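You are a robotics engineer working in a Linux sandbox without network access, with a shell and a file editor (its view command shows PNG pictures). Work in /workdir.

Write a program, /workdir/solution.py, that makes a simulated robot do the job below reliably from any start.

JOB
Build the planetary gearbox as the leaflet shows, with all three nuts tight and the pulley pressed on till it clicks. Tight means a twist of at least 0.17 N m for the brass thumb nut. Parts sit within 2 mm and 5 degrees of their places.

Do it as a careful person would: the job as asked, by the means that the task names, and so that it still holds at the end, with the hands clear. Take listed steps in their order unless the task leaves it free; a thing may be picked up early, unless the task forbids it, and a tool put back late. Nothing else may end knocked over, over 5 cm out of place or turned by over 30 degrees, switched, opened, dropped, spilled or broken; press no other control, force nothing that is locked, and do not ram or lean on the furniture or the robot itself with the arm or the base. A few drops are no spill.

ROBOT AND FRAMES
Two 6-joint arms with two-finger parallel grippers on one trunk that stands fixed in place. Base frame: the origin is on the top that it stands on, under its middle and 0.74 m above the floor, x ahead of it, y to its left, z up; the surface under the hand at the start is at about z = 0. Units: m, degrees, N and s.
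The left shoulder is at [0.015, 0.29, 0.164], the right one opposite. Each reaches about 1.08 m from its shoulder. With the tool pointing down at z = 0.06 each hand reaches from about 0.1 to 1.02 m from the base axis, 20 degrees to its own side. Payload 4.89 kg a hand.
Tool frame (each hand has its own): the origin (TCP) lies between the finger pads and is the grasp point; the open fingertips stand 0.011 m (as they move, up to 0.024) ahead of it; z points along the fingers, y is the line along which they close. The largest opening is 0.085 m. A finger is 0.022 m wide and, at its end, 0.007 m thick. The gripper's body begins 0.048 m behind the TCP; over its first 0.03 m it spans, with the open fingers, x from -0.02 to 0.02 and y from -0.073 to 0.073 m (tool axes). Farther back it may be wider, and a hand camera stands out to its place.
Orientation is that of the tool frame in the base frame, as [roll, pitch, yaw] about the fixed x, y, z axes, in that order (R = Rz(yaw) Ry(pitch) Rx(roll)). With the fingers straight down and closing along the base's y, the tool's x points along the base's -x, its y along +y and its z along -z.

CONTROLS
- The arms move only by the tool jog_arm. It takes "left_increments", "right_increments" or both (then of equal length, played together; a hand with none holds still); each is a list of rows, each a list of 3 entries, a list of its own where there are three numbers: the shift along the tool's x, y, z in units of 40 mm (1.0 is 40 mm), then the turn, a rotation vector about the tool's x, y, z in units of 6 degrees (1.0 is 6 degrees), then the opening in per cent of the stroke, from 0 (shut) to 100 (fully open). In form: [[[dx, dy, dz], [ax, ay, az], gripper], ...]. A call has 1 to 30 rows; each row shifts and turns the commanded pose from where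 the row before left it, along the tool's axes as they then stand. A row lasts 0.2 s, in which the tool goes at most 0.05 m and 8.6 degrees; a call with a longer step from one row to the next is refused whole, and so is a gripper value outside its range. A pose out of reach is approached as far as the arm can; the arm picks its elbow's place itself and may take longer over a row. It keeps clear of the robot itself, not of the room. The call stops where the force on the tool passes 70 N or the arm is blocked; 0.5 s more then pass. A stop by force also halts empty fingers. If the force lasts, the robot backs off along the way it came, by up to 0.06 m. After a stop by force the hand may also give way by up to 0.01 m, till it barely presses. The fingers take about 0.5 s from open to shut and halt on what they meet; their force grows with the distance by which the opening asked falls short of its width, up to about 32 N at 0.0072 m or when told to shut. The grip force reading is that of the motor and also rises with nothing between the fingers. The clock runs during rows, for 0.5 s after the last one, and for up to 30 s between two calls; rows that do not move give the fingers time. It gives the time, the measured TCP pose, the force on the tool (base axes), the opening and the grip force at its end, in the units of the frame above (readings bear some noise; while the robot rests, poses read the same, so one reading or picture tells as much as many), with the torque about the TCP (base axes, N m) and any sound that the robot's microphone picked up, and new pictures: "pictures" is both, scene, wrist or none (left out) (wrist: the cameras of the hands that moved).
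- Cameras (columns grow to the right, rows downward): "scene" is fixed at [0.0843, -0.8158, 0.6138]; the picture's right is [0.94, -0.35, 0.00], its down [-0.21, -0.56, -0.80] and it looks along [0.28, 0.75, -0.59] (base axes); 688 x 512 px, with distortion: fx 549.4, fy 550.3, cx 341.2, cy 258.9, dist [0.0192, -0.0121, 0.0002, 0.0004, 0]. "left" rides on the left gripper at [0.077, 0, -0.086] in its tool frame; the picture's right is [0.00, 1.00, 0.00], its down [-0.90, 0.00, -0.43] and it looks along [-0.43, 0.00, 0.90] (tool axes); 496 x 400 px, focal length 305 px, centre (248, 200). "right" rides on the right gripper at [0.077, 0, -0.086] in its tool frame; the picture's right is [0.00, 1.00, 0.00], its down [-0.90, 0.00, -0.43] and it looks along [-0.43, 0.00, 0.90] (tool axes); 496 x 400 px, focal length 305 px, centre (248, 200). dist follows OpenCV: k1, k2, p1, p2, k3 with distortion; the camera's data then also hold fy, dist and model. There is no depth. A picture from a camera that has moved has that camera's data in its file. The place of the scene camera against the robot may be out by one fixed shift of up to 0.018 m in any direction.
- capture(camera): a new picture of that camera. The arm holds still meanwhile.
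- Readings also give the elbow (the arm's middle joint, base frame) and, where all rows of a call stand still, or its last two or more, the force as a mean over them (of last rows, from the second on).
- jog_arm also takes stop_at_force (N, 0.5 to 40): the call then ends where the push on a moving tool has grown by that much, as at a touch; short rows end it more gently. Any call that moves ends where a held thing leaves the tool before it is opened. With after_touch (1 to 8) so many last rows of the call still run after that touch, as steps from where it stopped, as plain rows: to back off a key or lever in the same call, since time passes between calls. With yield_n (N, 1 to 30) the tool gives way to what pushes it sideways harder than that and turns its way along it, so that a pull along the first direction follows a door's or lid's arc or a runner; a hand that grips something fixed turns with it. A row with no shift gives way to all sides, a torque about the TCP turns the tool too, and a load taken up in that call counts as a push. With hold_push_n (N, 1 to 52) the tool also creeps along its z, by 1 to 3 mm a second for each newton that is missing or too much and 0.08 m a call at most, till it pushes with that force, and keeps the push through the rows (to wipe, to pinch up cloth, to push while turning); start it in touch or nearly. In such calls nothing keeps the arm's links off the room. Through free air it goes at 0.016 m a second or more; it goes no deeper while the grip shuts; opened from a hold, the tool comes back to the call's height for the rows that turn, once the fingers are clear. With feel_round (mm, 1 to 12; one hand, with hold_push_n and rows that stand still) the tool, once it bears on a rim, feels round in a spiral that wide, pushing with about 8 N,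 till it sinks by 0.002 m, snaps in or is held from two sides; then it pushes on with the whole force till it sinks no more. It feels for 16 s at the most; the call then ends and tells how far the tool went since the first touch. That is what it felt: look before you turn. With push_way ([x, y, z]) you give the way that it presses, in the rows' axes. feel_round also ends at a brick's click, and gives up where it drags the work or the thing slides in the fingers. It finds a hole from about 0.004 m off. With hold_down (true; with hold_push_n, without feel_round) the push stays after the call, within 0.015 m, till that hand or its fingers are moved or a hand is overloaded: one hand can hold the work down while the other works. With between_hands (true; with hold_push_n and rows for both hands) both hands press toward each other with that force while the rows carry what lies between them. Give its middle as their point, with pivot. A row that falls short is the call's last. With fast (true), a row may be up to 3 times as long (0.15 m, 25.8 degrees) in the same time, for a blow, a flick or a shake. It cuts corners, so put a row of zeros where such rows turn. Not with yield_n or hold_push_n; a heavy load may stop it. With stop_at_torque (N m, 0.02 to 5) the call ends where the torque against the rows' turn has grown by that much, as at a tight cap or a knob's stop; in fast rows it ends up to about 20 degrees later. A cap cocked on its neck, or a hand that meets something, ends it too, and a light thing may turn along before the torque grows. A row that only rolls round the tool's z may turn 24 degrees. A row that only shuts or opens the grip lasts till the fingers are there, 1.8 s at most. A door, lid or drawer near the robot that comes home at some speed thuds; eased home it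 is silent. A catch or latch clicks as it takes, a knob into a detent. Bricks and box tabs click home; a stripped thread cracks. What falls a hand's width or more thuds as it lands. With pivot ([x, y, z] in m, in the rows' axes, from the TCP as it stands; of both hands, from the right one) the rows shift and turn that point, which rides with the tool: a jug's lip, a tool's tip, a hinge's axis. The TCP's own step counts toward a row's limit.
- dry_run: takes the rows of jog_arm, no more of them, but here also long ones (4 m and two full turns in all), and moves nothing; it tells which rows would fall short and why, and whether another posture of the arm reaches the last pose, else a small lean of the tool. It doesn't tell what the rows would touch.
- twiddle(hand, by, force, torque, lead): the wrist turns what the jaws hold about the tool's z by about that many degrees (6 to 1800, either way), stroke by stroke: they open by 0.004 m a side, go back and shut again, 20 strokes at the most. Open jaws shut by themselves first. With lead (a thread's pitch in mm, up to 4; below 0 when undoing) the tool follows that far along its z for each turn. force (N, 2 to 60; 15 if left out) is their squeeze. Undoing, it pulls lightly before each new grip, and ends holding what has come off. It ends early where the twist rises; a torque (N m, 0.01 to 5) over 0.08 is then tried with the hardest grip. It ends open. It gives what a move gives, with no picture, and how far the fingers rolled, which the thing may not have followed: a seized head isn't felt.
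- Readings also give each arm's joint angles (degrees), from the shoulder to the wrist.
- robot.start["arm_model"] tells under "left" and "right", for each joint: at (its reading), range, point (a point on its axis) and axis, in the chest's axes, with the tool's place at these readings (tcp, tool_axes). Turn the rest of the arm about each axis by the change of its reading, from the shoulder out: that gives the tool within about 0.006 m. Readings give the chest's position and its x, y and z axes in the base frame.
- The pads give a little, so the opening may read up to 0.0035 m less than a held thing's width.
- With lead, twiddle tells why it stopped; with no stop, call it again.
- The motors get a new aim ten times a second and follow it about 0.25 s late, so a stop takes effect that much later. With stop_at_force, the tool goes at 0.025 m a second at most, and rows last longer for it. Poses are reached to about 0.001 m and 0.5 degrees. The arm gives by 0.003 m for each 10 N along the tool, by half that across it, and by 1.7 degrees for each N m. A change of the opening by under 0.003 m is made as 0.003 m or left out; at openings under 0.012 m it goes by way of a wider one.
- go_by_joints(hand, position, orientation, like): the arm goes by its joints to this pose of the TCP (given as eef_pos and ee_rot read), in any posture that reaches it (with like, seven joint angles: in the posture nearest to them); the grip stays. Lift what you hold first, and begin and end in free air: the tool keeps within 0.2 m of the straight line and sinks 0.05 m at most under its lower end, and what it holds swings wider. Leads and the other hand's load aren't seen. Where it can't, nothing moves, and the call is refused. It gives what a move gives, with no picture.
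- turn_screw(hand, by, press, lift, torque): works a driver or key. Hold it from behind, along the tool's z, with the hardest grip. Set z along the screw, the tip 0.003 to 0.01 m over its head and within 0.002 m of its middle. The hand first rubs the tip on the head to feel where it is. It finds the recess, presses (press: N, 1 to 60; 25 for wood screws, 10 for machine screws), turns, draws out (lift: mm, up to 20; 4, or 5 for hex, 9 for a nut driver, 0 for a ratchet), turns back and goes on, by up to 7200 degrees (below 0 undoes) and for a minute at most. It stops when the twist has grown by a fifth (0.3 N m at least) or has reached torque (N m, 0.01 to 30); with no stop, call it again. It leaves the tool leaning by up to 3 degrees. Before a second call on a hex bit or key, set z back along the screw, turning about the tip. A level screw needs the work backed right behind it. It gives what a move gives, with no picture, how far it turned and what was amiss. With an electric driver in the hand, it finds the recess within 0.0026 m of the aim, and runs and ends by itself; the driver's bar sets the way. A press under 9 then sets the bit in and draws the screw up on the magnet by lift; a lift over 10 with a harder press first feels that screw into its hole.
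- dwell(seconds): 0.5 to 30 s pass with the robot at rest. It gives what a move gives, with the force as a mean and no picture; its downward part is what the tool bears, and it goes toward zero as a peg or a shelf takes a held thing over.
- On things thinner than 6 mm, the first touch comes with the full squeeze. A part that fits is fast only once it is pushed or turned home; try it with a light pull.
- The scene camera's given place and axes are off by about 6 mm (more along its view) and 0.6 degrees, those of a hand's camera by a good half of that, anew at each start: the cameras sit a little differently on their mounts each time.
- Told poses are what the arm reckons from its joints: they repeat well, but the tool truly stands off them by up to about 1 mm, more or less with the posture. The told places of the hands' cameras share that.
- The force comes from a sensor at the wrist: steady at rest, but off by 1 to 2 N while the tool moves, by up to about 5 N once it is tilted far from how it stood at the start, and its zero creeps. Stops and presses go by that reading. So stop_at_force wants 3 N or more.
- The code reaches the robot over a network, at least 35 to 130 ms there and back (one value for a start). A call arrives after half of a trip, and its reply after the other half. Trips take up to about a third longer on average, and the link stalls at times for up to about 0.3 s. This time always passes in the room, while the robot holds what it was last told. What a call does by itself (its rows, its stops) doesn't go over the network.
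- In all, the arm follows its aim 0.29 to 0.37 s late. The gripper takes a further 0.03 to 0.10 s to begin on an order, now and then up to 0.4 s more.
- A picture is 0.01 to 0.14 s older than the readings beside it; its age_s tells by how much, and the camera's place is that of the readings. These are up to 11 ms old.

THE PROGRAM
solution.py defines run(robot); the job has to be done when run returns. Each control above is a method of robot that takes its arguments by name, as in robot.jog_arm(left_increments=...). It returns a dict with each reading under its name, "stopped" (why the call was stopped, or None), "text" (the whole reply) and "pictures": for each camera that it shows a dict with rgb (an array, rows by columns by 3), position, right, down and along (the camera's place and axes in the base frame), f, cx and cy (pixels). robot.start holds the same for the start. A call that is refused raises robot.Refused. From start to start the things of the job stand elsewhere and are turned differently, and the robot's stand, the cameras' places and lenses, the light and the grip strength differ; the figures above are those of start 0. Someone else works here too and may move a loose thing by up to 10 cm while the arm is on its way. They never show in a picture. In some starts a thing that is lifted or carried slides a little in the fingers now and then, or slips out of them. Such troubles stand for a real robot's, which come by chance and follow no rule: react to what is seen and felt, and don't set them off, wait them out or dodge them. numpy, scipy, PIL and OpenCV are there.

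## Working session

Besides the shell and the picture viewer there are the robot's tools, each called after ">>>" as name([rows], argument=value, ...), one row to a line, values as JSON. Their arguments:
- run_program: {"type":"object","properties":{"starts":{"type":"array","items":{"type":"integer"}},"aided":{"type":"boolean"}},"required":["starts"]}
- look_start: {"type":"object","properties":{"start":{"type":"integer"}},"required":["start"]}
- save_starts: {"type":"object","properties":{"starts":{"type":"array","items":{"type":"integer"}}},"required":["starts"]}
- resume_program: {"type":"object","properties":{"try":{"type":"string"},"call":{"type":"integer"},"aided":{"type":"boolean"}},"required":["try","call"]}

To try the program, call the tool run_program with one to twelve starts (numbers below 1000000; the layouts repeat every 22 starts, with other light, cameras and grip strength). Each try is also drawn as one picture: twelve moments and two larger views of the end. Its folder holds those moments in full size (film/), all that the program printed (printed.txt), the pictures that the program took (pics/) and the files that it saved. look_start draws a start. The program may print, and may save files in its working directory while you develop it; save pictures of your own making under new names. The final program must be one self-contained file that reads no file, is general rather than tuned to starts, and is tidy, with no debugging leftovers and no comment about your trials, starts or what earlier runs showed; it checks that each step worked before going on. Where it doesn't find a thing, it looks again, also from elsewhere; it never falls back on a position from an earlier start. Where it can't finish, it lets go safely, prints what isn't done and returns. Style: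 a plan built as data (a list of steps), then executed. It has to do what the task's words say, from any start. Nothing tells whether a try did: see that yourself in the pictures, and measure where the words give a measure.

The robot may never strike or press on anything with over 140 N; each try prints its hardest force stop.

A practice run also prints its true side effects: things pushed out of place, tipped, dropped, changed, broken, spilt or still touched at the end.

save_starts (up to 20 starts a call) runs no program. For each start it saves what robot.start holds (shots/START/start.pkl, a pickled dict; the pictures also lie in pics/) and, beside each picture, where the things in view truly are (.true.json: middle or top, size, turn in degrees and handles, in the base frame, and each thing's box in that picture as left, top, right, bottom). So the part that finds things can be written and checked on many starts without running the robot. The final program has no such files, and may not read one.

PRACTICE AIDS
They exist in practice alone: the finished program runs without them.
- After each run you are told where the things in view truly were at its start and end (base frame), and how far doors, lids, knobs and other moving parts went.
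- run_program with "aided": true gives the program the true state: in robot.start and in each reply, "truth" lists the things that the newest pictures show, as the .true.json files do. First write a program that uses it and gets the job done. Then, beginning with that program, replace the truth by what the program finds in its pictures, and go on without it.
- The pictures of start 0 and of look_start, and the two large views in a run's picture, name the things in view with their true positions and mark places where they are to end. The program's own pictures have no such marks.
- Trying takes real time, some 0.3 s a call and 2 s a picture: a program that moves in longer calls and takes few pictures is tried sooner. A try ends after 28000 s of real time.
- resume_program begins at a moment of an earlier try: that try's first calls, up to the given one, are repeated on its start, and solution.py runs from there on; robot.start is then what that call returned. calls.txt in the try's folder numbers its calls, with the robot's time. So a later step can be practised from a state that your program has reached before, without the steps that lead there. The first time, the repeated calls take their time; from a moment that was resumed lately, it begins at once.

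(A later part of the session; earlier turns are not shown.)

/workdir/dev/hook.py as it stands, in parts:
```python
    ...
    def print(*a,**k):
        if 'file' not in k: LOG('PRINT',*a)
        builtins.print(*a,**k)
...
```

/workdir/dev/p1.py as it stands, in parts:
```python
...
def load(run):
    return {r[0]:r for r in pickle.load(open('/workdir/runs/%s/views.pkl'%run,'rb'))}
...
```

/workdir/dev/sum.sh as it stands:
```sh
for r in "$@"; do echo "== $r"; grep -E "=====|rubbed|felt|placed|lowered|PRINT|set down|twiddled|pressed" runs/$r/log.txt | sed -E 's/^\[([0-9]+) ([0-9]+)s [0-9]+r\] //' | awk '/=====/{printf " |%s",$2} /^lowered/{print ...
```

>>> run_program(starts=[30,37,0,4,7,9,10,11], aided=true)

```text
start 30: the program ran to its end; ended at 849 s after 358 calls; force stops 0; side effects: gb nest was pushed out of place; picture: runs/020_start30/film.png
truly, at the start (base frame, m): gearbox housing middle [0.113, 0.229, 0.034], turned 86.0 degrees; large bearing middle [0.232, 0.016, 0.006], turned -143.0 degrees; planet carrier middle [0.207, 0.103, 0.021], turned 17.0 degrees; planet pin middle [0.482, 0.235, 0.015], turned -107.0 degrees; planet gear middle [0.373, 0.09, 0.011], turned 30.0 degrees; planet pin middle [0.337, 0.289, 0.015], turned 68.0 degrees; planet gear middle [0.373, 0.196, 0.011], turned -70.0 degrees; planet pin middle [0.113, 0.121, 0.015], turned 52.0 degrees; planet gear middle [0.372, -0.067, 0.011], turned 102.0 degrees; ring gear middle [0.112, -0.106, 0.007], turned -79.0 degrees; sun gear middle [0.465, -0.09, 0.03], turned 8.0 degrees; gearbox cover middle [0.443, -0.403, 0.014], turned -172.0 degrees; small bearing middle [0.237, -0.186, 0.005], turned -111.0 degrees; brass thumb nut middle [0.295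, -0.017, 0.007], turned 109.0 degrees; brass thumb nut middle [0.313, -0.182, 0.007], turned 32.0 degrees; brass thumb nut middle [0.312, -0.132, 0.007], turned -63.0 degrees
truly, at the end (base frame, m): gearbox housing middle [0.192, 0.125, 0.034], turned 101.0 degrees; ring gear middle [0.2, 0.131, 0.037], turned -19.0 degrees; sun gear middle [0.198, 0.125, 0.06], turned 10.0 degrees; gearbox cover middle [0.202, 0.121, 0.058], turned -139.0 degrees; small bearing middle [0.198, 0.125, 0.071], turned -90.0 degrees; brass thumb nut middle [0.145, 0.115, 0.075], turned 107.0 degrees; brass thumb nut middle [0.215, 0.177, 0.075], turned 73.0 degrees; brass thumb nut middle [0.234, 0.085, 0.075], turned -43.0 degrees; belt pulley middle [0.198, 0.125, 0.085], turned 107.0 degrees; dial gauge middle [0.375, 0.736, 0.065], turned -90.0 degrees; gearbox leaflet middle [0.554, -0.406, 0.133], turned -72.0 degrees; gauge rest middle [0.375, 0.76, 0.027], turned -90.0 degrees
carrier: the fingers did not get hold of the carrier; trying again
carrier: the carrier is not where it was; trying again
pulley: the pulley is not where it was; trying again
The gearbox is built.

start 37: the program ran to its end; ended at 682 s after 298 calls; force stops 0; side effects: none; picture: runs/020_start37/film.png
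truly, at the start (base frame, m): gearbox housing middle [0.178, -0.08, 0.034], turned -177.0 degrees; large bearing middle [0.435, 0.256, 0.006], turned -12.0 degrees; planet carrier middle [0.353, 0.368, 0.021], turned 27.0 degrees; planet pin middle [0.472, 0.192, 0.015], turned -108.0 degrees; planet gear middle [0.069, 0.082, 0.011], turned 174.0 degrees; planet pin middle [0.275, 0.09, 0.015], turned 132.0 degrees; planet gear middle [0.347, -0.021, 0.011], turned -56.0 degrees; planet pin middle [0.126, 0.221, 0.015], turned -52.0 degrees; planet gear middle [0.392, 0.102, 0.011], turned -2.0 degrees; ring gear middle [0.311, -0.139, 0.007], turned 88.0 degrees; sun gear middle [0.482, 0.013, 0.03], turned -91.0 degrees; gearbox cover middle [0.511, -0.22, 0.014], turned 92.0 degrees; small bearing middle [0.083, -0.077, 0.005], turned 106.0 degrees; brass thumb nut middle [0.239, 0.18, 0.007], turned 91.0 degrees; brass thumb nut middle [0.361, 0.036, 0.007], turned 157.0 degrees; brass thumb nut middle [0.419, -0.094, 0.007], turned -75.0 degrees
truly, at the end (base frame, m): gearbox housing middle [0.178, -0.08, 0.034], turned -176.0 degrees; ring gear middle [0.172, -0.073, 0.037], turned 64.0 degrees; sun gear middle [0.177, -0.075, 0.06], turned -47.0 degrees; gearbox cover middle [0.177, -0.081, 0.058], turned -176.0 degrees; small bearing middle [0.083, -0.077, 0.005], turned 106.0 degrees; brass thumb nut middle [0.222, -0.045, 0.075], turned 74.0 degrees; brass thumb nut middle [0.181, -0.129, 0.075], turned 159.0 degrees; brass thumb nut middle [0.129, -0.051, 0.075], turned -22.0 degrees; belt pulley middle [0.263, 0.039, 0.008], turned -172.0 degrees
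large bearing: the fingers did not get hold of the large bearing; trying again
small bearing: the small bearing cannot be gripped where it lies; trying again
small bearing: the small bearing cannot be gripped where it lies; trying again
small bearing: the small bearing cannot be gripped where it lies; trying again
small bearing: the small bearing cannot be gripped where it lies; trying again
small bearing: the small bearing cannot be gripped where it lies; trying again
small bearing: the small bearing cannot be gripped where it lies; trying again
small bearing: the small bearing cannot be gripped where it lies; trying again
small bearing: the small bearing cannot be gripped where it lies; trying again
small bearing: the small bearing cannot be gripped where it lies; trying again
small bearing: the small bearing cannot be gripped where it lies; trying again
small bearing: the small bearing cannot be gripped where it lies; trying again
small bearing: the small bearing cannot be gripped where it lies; trying again
Stopped: the small bearing cannot be gripped where it lies. Not done: small bearing, pulley, pulley.

start 0: the program ran to its end; ended at 722 s after 306 calls; force stops 0; side effects: none; picture: runs/020_start0/film.png
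truly, at the start (base frame, m): gearbox housing middle [0.398, -0.022, 0.034], turned 30.0 degrees; large bearing middle [0.121, 0.098, 0.006], turned 155.0 degrees; planet carrier middle [0.177, 0.305, 0.021], turned -98.0 degrees; planet pin middle [0.21, -0.041, 0.015], turned 167.0 degrees; planet gear middle [0.477, 0.209, 0.011], turned -79.0 degrees; planet pin middle [0.431, 0.266, 0.015], turned 112.0 degrees; planet gear middle [0.404, 0.32, 0.011], turned -21.0 degrees; planet pin middle [0.2, 0.023, 0.015], turned -6.0 degrees; planet gear middle [0.227, 0.168, 0.011], turned 109.0 degrees; ring gear middle [0.357, -0.177, 0.007], turned -84.0 degrees; sun gear middle [0.2, -0.088, 0.03], turned -136.0 degrees; gearbox cover middle [0.318, -0.314, 0.014], turned -87.0 degrees; small bearing middle [0.48, -0.313, 0.005], turned -20.0 degrees; brass thumb nut middle [0.215, -0.387, 0.007], turned -3.0 degrees; brass thumb nut middle [0.274, -0.456, 0.007], turned -38.0 degrees; brass thumb nut middle [0.254, -0.152, 0.007], turned 53.0 degrees
truly, at the end (base frame, m): gearbox housing middle [0.397, -0.022, 0.034], turned 30.0 degrees; planet carrier middle [0.394, -0.027, 0.022], turned -88.0 degrees; planet pin middle [0.415, -0.05, 0.039], turned -174.0 degrees; planet gear middle [0.415, -0.05, 0.041], turned -112.0 degrees; planet pin middle [0.413, -0.003, 0.039], turned 21.0 degrees; planet gear middle [0.374, -0.028, 0.041], turned -64.0 degrees; planet pin middle [0.373, -0.028, 0.039], turned 24.0 degrees; planet gear middle [0.413, -0.003, 0.041], turned 104.0 degrees; ring gear middle [0.406, -0.027, 0.037], turned -90.0 degrees; sun gear middle [0.4, -0.027, 0.06], turned -111.0 degrees; gearbox cover middle [0.406, -0.027, 0.058], turned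 -90.0 degrees; small bearing middle [0.401, -0.027, 0.071], turned 28.0 degrees; brass thumb nut middle [0.373, -0.074, 0.075], turned 78.0 degrees; brass thumb nut middle [0.454, -0.027, 0.075], turned 45.0 degrees; brass thumb nut middle [0.373, 0.02, 0.075], turned 68.0 degrees; belt pulley middle [0.4, -0.027, 0.085], turned -47.0 degrees
large bearing: the fingers did not get hold of the large bearing; trying again
The gearbox is built.

start 4: the program ran to its end; ended at 781 s after 348 calls; force stops 0; side effects: none; picture: runs/020_start4/film.png
truly, at the start (base frame, m): gearbox housing middle [0.323, 0.051, 0.034], turned -93.0 degrees; large bearing middle [0.131, 0.072, 0.006], turned -46.0 degrees; planet carrier middle [0.459, 0.032, 0.021], turned 110.0 degrees; planet pin middle [0.137, 0.303, 0.015], turned -50.0 degrees; planet gear middle [0.225, 0.009, 0.011], turned -138.0 degrees; planet pin middle [0.259, 0.336, 0.015], turned 154.0 degrees; planet gear middle [0.379, -0.052, 0.011], turned -52.0 degrees; planet pin middle [0.448, 0.132, 0.015], turned 159.0 degrees; planet gear middle [0.438, 0.194, 0.011], turned 138.0 degrees; ring gear middle [0.355, -0.161, 0.007], turned -105.0 degrees; gearbox cover middle [0.399, -0.342, 0.014], turned 85.0 degrees; small bearing middle [0.149, -0.015, 0.005], turned -142.0 degrees; brass thumb nut middle [0.125, -0.208, 0.007], turned 156.0 degrees; brass thumb nut middle [0.319, -0.053, 0.007], turned -78.0 degrees; brass thumb nut middle [0.138, -0.137, 0.007], turned 27.0 degrees; belt pulley middle [0.228, -0.098, 0.008], turned -3.0 degrees
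truly, at the end (base frame, m): gearbox housing middle [0.323, 0.051, 0.034], turned -93.0 degrees; planet carrier middle [0.32, 0.057, 0.022], turned 151.0 degrees; planet pin middle [0.331, 0.028, 0.039], turned -71.0 degrees; planet gear middle [0.331, 0.028, 0.041], turned -140.0 degrees; planet pin middle [0.29, 0.051, 0.039], turned 104.0 degrees; planet gear middle [0.29, 0.051, 0.041], turned -44.0 degrees; planet pin middle [0.33, 0.075, 0.039], turned -153.0 degrees; planet gear middle [0.33, 0.075, 0.041], turned 124.0 degrees; ring gear middle [0.323, 0.051, 0.037], turned -92.0 degrees; gearbox cover middle [0.314, 0.047, 0.058], turned 148.0 degrees; brass thumb nut middle [0.371, 0.049, 0.075], turned 144.0 degrees; brass thumb nut middle [0.292, 0.099, 0.075], turned -62.0 degrees; brass thumb nut middle [0.288, 0.006, 0.075], turned 34.0 degrees; belt pulley middle [0.317, 0.051, 0.085], turned 4.0 degrees; dial gauge middle [0.375, 0.786, 0.065], turned -90.0 degrees; gauge rest middle [0.375, 0.81, 0.027], turned -90.0 degrees
The gearbox is built.

start 7: the program ran to its end; ended at 374 s after 132 calls; force stops 0; side effects: none; picture: runs/020_start7/film.png
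truly, at the start (base frame, m): gearbox housing middle [0.325, -0.011, 0.034], turned 119.0 degrees; large bearing middle [0.111, -0.003, 0.006], turned 125.0 degrees; planet carrier middle [0.168, 0.177, 0.021], turned -12.0 degrees; planet gear middle [0.45, 0.041, 0.011], turned 155.0 degrees; planet gear middle [0.475, 0.257, 0.011], turned -50.0 degrees; planet pin middle [0.262, 0.324, 0.015], turned -153.0 degrees; planet gear middle [0.118, 0.075, 0.011], turned -151.0 degrees; ring gear middle [0.355, -0.189, 0.007], turned -77.0 degrees; sun gear middle [0.138, -0.08, 0.03], turned 141.0 degrees; gearbox cover middle [0.331, -0.333, 0.014], turned -89.0 degrees; small bearing middle [0.565, -0.327, 0.005], turned -102.0 degrees; brass thumb nut middle [0.431, -0.397, 0.007], turned 166.0 degrees; brass thumb nut middle [0.465, -0.175, 0.007], turned 50.0 degrees; belt pulley middle [0.208, -0.039, 0.008], turned -130.0 degrees; gearbox leaflet middle [0.61, -0.011, 0.133], turned -91.0 degrees; shaft rest middle [0.31, 0.17, 0.011], turned -90.0 degrees
truly, at the end (base frame, m): gearbox housing middle [0.325, -0.011, 0.034], turned 119.0 degrees; planet carrier middle [0.329, -0.015, 0.022], turned -2.0 degrees; planet pin middle [0.265, 0.134, 0.004], turned 52.0 degrees; planet gear middle [0.45, 0.041, 0.011], turned 155.0 degrees; planet gear middle [0.475, 0.257, 0.011], turned -50.0 degrees; planet pin middle [0.306, 0.006, 0.039], turned 145.0 degrees; planet gear middle [0.118, 0.075, 0.011], turned -151.0 degrees; ring gear middle [0.355, -0.189, 0.007], turned -77.0 degrees; sun gear middle [0.138, -0.08, 0.03], turned 141.0 degrees; gearbox cover middle [0.331, -0.333, 0.014], turned -89.0 degrees; small bearing middle [0.565, -0.327, 0.005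], turned -102.0 degrees; brass thumb nut middle [0.431, -0.397, 0.007], turned 166.0 degrees; brass thumb nut middle [0.465, -0.175, 0.007], turned 50.0 degrees; belt pulley middle [0.208, -0.039, 0.008], turned -130.0 degrees
pin: the pin cannot be gripped where it lies; trying again
pin: the pin cannot be gripped where it lies; trying again
pin: the pin cannot be gripped where it lies; trying again
pin: the pin cannot be gripped where it lies; trying again
pin: the pin cannot be gripped where it lies; trying again
pin: the pin cannot be gripped where it lies; trying again
pin: the pin cannot be gripped where it lies; trying again
pin: the pin cannot be gripped where it lies; trying again
pin: the pin cannot be gripped where it lies; trying again
pin: the pin cannot be gripped where it lies; trying again
pin: the pin cannot be gripped where it lies; trying again
pin: the pin cannot be gripped where it lies; trying again
Stopped: the pin cannot be gripped where it lies. Not done: pin, ring gear, planet gear, planet gear, planet gear, sun gear, cover, thumb nut, thumb nut, thumb nut, small bearing, pulley, pulley.

start 9: the program ran to its end; ended at 355 s after 102 calls; force stops 0; side effects: none; picture: runs/020_start9/film.png
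truly, at the start (base frame, m): gearbox housing middle [0.301, -0.033, 0.034], turned -89.0 degrees; large bearing middle [0.209, 0.078, 0.006], turned 39.0 degrees; planet carrier middle [0.399, 0.184, 0.021], turned -170.0 degrees; planet pin middle [0.261, 0.156, 0.015], turned 147.0 degrees; planet gear middle [0.303, 0.305, 0.011], turned -10.0 degrees; planet pin middle [0.323, 0.046, 0.015], turned -176.0 degrees; planet gear middle [0.185, -0.048, 0.011], turned -160.0 degrees; planet pin middle [0.438, 0.27, 0.015], turned -176.0 degrees; planet gear middle [0.419, 0.021, 0.011], turned 76.0 degrees; ring gear middle [0.325, -0.164, 0.007], turned -90.0 degrees; sun gear middle [0.245, -0.297, 0.03], turned -30.0 degrees; gearbox cover middle [0.416, -0.414, 0.014], turned -111.0 degrees; brass thumb nut middle [0.211, -0.12, 0.007], turned 170.0 degrees; brass thumb nut middle [0.241, -0.196, 0.007], turned 3.0 degrees; brass thumb nut middle [0.298, -0.428, 0.007], turned 90.0 degrees; belt pulley middle [0.453, -0.143, 0.008], turned -8.0 degrees
truly, at the end (base frame, m): gearbox housing middle [0.301, -0.033, 0.034], turned -89.0 degrees; large bearing middle [0.296, -0.033, 0.014], turned 28.0 degrees; planet carrier middle [0.299, -0.027, 0.022], turned 150.0 degrees; planet pin middle [0.261, 0.156, 0.015], turned 147.0 degrees; planet gear middle [0.303, 0.305, 0.011], turned -10.0 degrees; planet pin middle [0.309, -0.01, 0.039], turned 114.0 degrees; planet gear middle [0.185, -0.048, 0.011], turned -160.0 degrees; planet pin middle [0.269, -0.033, 0.039], turned 146.0 degrees; planet gear middle [0.419, 0.021, 0.011], turned 76.0 degrees; ring gear middle [0.325, -0.164, 0.007], turned -90.0 degrees; sun gear middle [0.245, -0.297, 0.03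], turned -30.0 degrees; gearbox cover middle [0.416, -0.414, 0.014], turned -111.0 degrees; brass thumb nut middle [0.211, -0.12, 0.007], turned 170.0 degrees; brass thumb nut middle [0.241, -0.196, 0.007], turned 3.0 degrees; brass thumb nut middle [0.298, -0.428, 0.007], turned 90.0 degrees; belt pulley middle [0.453, -0.143, 0.008], turned -8.0 degrees
Stopped: no pin is to be seen. Not done: pin, ring gear, planet gear, planet gear, planet gear, sun gear, cover, thumb nut, thumb nut, thumb nut, small bearing, pulley, pulley.

start 10: the program ran to its end; ended at 676 s after 295 calls; force stops 0; side effects: none; picture: runs/020_start10/film.png
truly, at the start (base frame, m): gearbox housing middle [0.334, 0.04, 0.034], turned 179.0 degrees; large bearing middle [0.434, 0.266, 0.006], turned -148.0 degrees; planet carrier middle [0.231, 0.368, 0.021], turned -91.0 degrees; planet pin middle [0.332, 0.13, 0.015], turned 63.0 degrees; planet gear middle [0.276, -0.058, 0.011], turned -56.0 degrees; planet pin middle [0.201, 0.243, 0.015], turned -111.0 degrees; planet gear middle [0.45, 0.363, 0.011], turned -6.0 degrees; planet pin middle [0.378, 0.282, 0.015], turned -19.0 degrees; ring gear middle [0.162, 0.115, 0.007], turned 50.0 degrees; sun gear middle [0.5, -0.308, 0.03], turned 65.0 degrees; gearbox cover middle [0.23, -0.202, 0.014], turned -60.0 degrees; small bearing middle [0.363, -0.096, 0.005], turned -102.0 degrees; brass thumb nut middle [0.441, 0.11, 0.007], turned -175.0 degrees; brass thumb nut middle [0.429, -0.162, 0.007], turned 76.0 degrees; brass thumb nut middle [0.486, -0.251, 0.007], turned -129.0 degrees; belt pulley middle [0.188, -0.006, 0.008], turned 54.0 degrees
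truly, at the end (base frame, m): gearbox housing middle [0.334, 0.039, 0.034], turned 179.0 degrees; planet carrier middle [0.334, 0.051, 0.022], turned -179.0 degrees; planet pin middle [0.334, 0.072, 0.039], turned 34.0 degrees; planet gear middle [0.312, 0.03, 0.041], turned -35.0 degrees; planet pin middle [0.312, 0.031, 0.039], turned -101.0 degrees; planet gear middle [0.359, 0.032, 0.041], turned -59.0 degrees; planet pin middle [0.358, 0.032, 0.039], turned -57.0 degrees; planet gear middle [0.334, 0.072, 0.041], turned 38.0 degrees; ring gear middle [0.33, 0.048, 0.037], turned 59.0 degrees; gearbox cover middle [0.339, 0.047, 0.058], turned -61.0 degrees; small bearing middle [0.334, 0.045, 0.071], turned -72.0 degrees; brass thumb nut middle [0.381, 0.071, 0.075], turned -177.0 degrees; brass thumb nut middle [0.288, 0.072, 0.075], turned 125.0 degrees; brass thumb nut middle [0.334, -0.009, 0.075], turned -92.0 degrees; belt pulley middle [0.335, 0.045, 0.085], turned 36.0 degrees; dial gauge middle [0.375, 0.836, 0.065], turned -90.0 degrees
ring gear: the fingers did not get hold of the ring gear; trying again
ring gear: the ring gear is not where it was; trying again
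The gearbox is built.

start 11: the program ran to its end; ended at 294 s after 71 calls; force stops 0; side effects: none; picture: runs/020_start11/film.png
truly, at the start (base frame, m): gearbox housing middle [0.271, 0.015, 0.034], turned -11.0 degrees; large bearing middle [0.125, -0.081, 0.006], turned -143.0 degrees; planet carrier middle [0.019, 0.199, 0.021], turned 91.0 degrees; planet gear middle [0.13, 0.094, 0.011], turned -129.0 degrees; planet gear middle [0.381, 0.217, 0.011], turned -9.0 degrees; planet gear middle [0.422, 0.145, 0.011], turned 173.0 degrees; ring gear middle [0.303, -0.147, 0.007], turned -66.0 degrees; sun gear middle [0.061, -0.1, 0.03], turned -96.0 degrees; gearbox cover middle [0.302, -0.4, 0.014], turned 138.0 degrees; small bearing middle [0.386, 0.018, 0.005], turned -157.0 degrees; brass thumb nut middle [0.142, -0.001, 0.007], turned -178.0 degrees; brass thumb nut middle [0.189, -0.106, 0.007], turned -32.0 degrees; brass thumb nut middle [0.407, -0.219, 0.007], turned 15.0 degrees; belt pulley middle [0.132, -0.195, 0.008], turned -174.0 degrees; gearbox leaflet middle [0.571, -0.038, 0.133], turned -90.0 degrees; shaft rest middle [0.26, 0.22, 0.011], turned -90.0 degrees
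truly, at the end (base frame, m): gearbox housing middle [0.271, 0.015, 0.034], turned -11.0 degrees; large bearing middle [0.269, 0.01, 0.014], turned -141.0 degrees; planet carrier middle [0.019, 0.199, 0.021], turned 91.0 degrees; planet pin middle [0.026, 0.122, 0.015], turned -97.0 degrees; planet gear middle [0.13, 0.094, 0.011], turned -129.0 degrees; planet pin middle [0.156, 0.042, 0.015], turned 38.0 degrees; planet gear middle [0.381, 0.217, 0.011], turned -9.0 degrees; planet pin middle [0.071, -0.01, 0.015], turned -153.0 degrees; planet gear middle [0.422, 0.145, 0.011], turned 173.0 degrees; ring gear middle [0.303, -0.147, 0.007], turned -66.0 degrees; sun gear middle [0.061, -0.1, 0.03], turned -96.0 degrees; gearbox cover middle [0.302, -0.4, 0.014], turned 138.0 degrees; small bearing middle [0.386, 0.018, 0.005], turned -157.0 degrees; brass thumb nut middle [0.142, -0.001, 0.007], turned -178.0 degrees; brass thumb nut middle [0.189, -0.106, 0.007], turned -32.0 degrees; brass thumb nut middle [0.407, -0.219, 0.007], turned 15.0 degrees
Stopped: no carrier is to be seen. Not done: carrier, pin, pin, pin, ring gear, planet gear, planet gear, planet gear, sun gear, cover, thumb nut, thumb nut, thumb nut, small bearing, pulley, pulley.
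```

```bash
cd /workdir; sh dev/sum.sh 020_start30 020_start37 020_start0 020_start4 020_start7 020_start9 020_start10 020_start11 | sed 's/\(\[[^]]*cannot be gripped[^]]*\] \)\{2,\}/[cannot be gripped]xN /g'; python - <<'E'
import pickle
V=pickle.load(open('/workdir/runs/020_start30/views.pkl','rb'))
last={}
for v in V:
    for t in v[6]:
        if t['name'] in('shaft rest','gearbox leaflet','dial gauge','gauge rest'):
            k=(t['centre'],t['yaw'],t['tilt'])
            if last.get(t['name'])!=k: print(v[0],v[1],t['name'],k); last[t['name']]=k
E
```

```text
== 020_start30
 |0 relay relay |1 L0.3 P0.88 |2 [carrier: the fingers did not get hold of the carrier; trying] [carrier: the carrier is not where it was; trying again] L1.7 P0.77 |3 L0.5 P0.61 |4 L0.7 P0.33 P0.58 |5 L0.9 P0.76 |6 relay L-0.3 P0.72 |7 L0.2 P0.6 |8 L-0.0 P0.66 |9 L0.1 P0.63 |10 L-12.0 R L-0.1 P0.58 |11 relay L0.6 P0.68 |12 L-0.5 P0.77 |13 L-0.2 P0.75 |14 L-0.3 P0.75 |15 relay L-3.9 R L0.1 P0.82 |16 relay [pulley: the pulley is not where it was; trying again] L-9.0 R L0.3 P0.78 |17 F20 [The gearbox is built.]
== 020_start37
 |0 |1 [large bearing: the fingers did not get hold of the large bea] L-4.2 R L-3.2 R L-3.2 FEEL L0.3 P0.92 |2 L2.0 P0.81 |3 L1.2 P0.74 |4 relay relay L0.8 P0.43 |5 L1.1 P0.41 P0.77 |6 L-0.3 P0.76 |7 L0.2 P0.61 |8 L-0.0 P0.64 |9 relay L0.3 P0.67 |10 L-0.2 P0.66 |11 L0.3 P0.75 |12 L-0.2 P0.77 |13 relay L-0.4 P0.79 |14 L0.2 P0.78 |15 [cannot be gripped]xN [Stopped: the small bearing cannot be gripped where it lies. ]
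== 020_start0
 |0 |1 [large bearing: the fingers did not get hold of the large bea] L-3.7 R L-3.1 R L-3.0 FEEL L0.7 P0.91 |2 relay L-16.3 R L2.0 P0.79 |3 L2.1 P0.42 |4 L1.1 P0.42 P0.8 |5 L1.0 P0.68 |6 L-36.4 R L0.2 P0.8 |7 L0.2 P0.67 |8 L-0.0 P0.69 |9 L0.2 P0.67 |10 L0.2 P0.67 |11 L-23.3 R L-8.2 R L1.6 P0.77 |12 relay L-0.2 P0.8 |13 relay L-0.7 P0.83 |14 L-0.1 P0.79 |15 L-8.9 R L-4.0 R L-3.8 R L0.1 P0.84 |16 L-0.0 P0.85 |17 F20 [The gearbox is built.]
== 020_start4
 |0 |1 L-4.4 R L-2.4 R L-2.5 R L-2.2 FEEL L-0.3 P0.89 |2 L-16.7 R L1.3 P0.74 |3 relay relay relay L0.4 P0.37 P0.74 |4 relay relay relay L0.7 P0.53 |5 L1.4 P0.61 |6 L-37.2 R L-19.4 R L0.3 P0.76 |7 L-0.0 P0.67 |8 L0.0 P0.65 |9 L0.1 P0.62 |10 relay L-12.0 R L0.1 P0.61 |11 L0.7 P0.74 |12 relay L-0.2 P0.74 |13 L0.1 P0.86 |14 L-0.1 P0.77 |15 L-0.2 P0.81 |16 L0.3 P0.82 |17 F20 [The gearbox is built.]
== 020_start7
 |0 |1 relay L-3.7 R L-0.1 P0.89 |2 relay L1.5 P0.79 |3 relay L-4.4 R L0.7 P0.67 |4 L1.0 P0.34 P0.73 |5 [cannot be gripped]xN [Stopped: the pin cannot be gripped where it lies. Not done: ]
== 020_start9
 |0 |1 L-4.3 R L-0.1 P0.91 |2 L0.8 P0.81 |3 L1.2 P0.51 |4 L1.5 P0.38 P0.81 |5 [Stopped: no pin is to be seen. Not done: pin, ring gear, pla]
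== 020_start10
 |0 |1 L-4.4 R L-0.1 P0.88 |2 relay L1.4 P0.78 |3 relay relay L0.9 P0.58 |4 L0.5 P0.38 P0.64 |5 L1.0 P0.49 |6 [ring gear: the fingers did not get hold of the ring gear; tr] [ring gear: the ring gear is not where it was; trying again] L-0.3 P0.71 |7 L-11.2 R L-0.1 P0.59 |8 relay L-0.0 P0.62 |9 L-0.1 P0.66 |10 L0.0 P0.71 |11 L0.5 P0.77 |12 L-0.1 P0.8 |13 L-0.5 P0.82 |14 L0.0 P0.82 |15 L0.0 P0.87 |16 L-0.0 P0.85 |17 F20 [The gearbox is built.]
== 020_start11
 |0 |1 L-4.3 R L-2.6 R L-2.5 R L-2.0 FEEL L0.6 P0.87 |2 [Stopped: no carrier is to be seen. Not done: carrier, pin, p]
```

View /workdir/runs/020_start30/film.png

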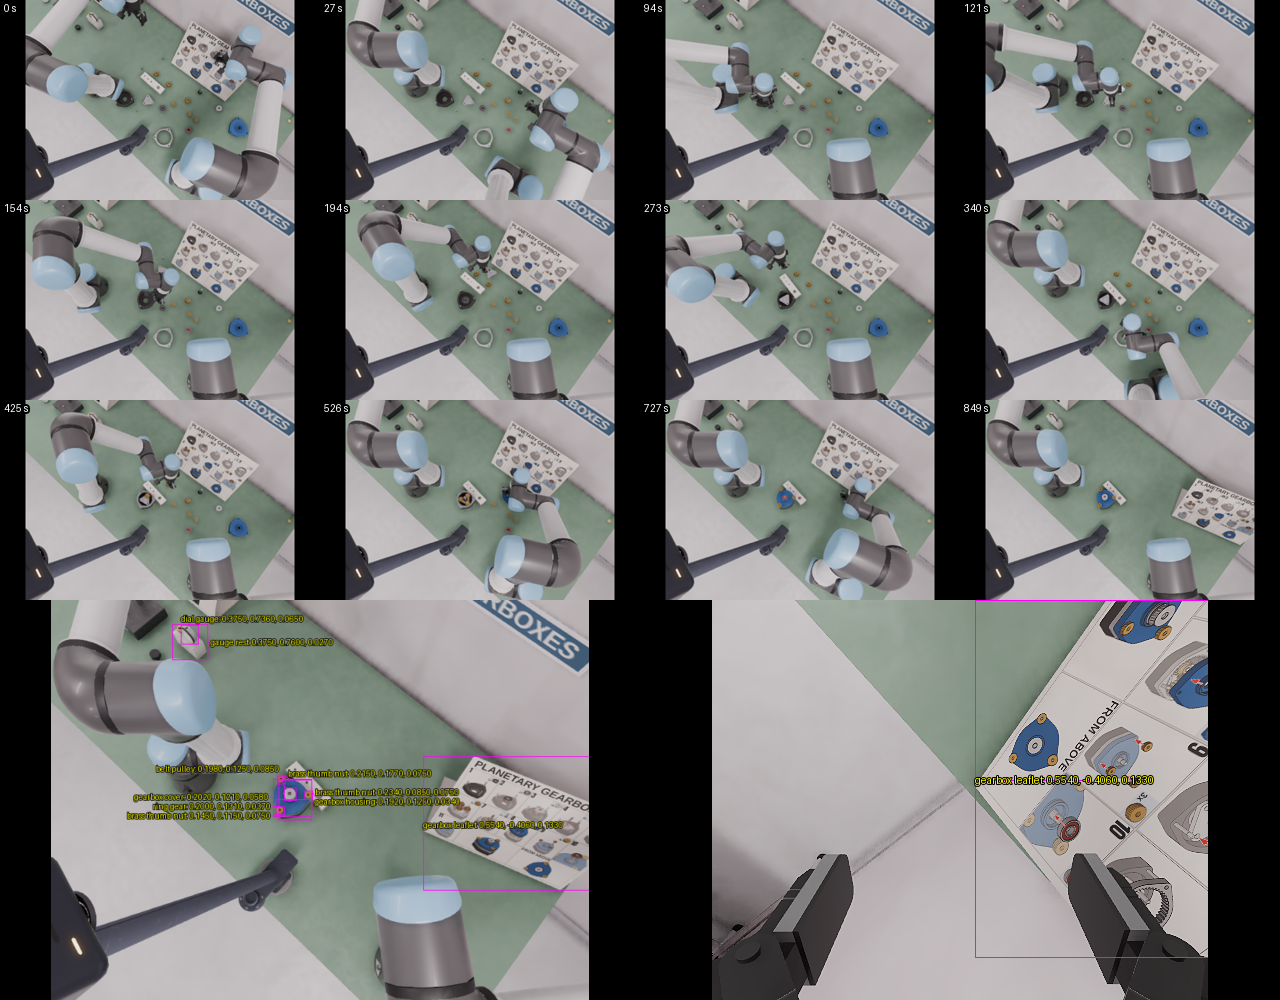

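```bash
cd /workdir; ls; wc -l src/*.py dev/*.py
```

```text
core.py
dev
mk.sh
montage.py
pics
runs
shots
solution.py
src
start0
v
   276 src/p1_shapes.py
   365 src/p2_vision.py
   180 src/p3_arm.py
   119 src/p4_grips.py
   314 src/p5_table.py
   347 src/p6_build.py
    48 dev/ba1.py
    44 dev/base.py
    14 dev/c1.py
    25 dev/d1.py
    16 dev/e1.py
    22 dev/e2.py
    32 dev/e3.py
    16 dev/e4.py
     6 dev/ed.py
    24 dev/g2.py
    74 dev/geo.py
    11 dev/h1.py
    46 dev/hook.py
    18 dev/p1.py
    20 dev/p2.py
     6 dev/p3.py
     5 dev/p4.py
     9 dev/p5.py
     8 dev/p6.py
    13 dev/sv.py
    29 dev/t1.py
   133 dev/t2.py
    14 dev/t3.py
    16 dev/teeth.py
    19 dev/util.py
     8 dev/x1.py
  2277 total
```

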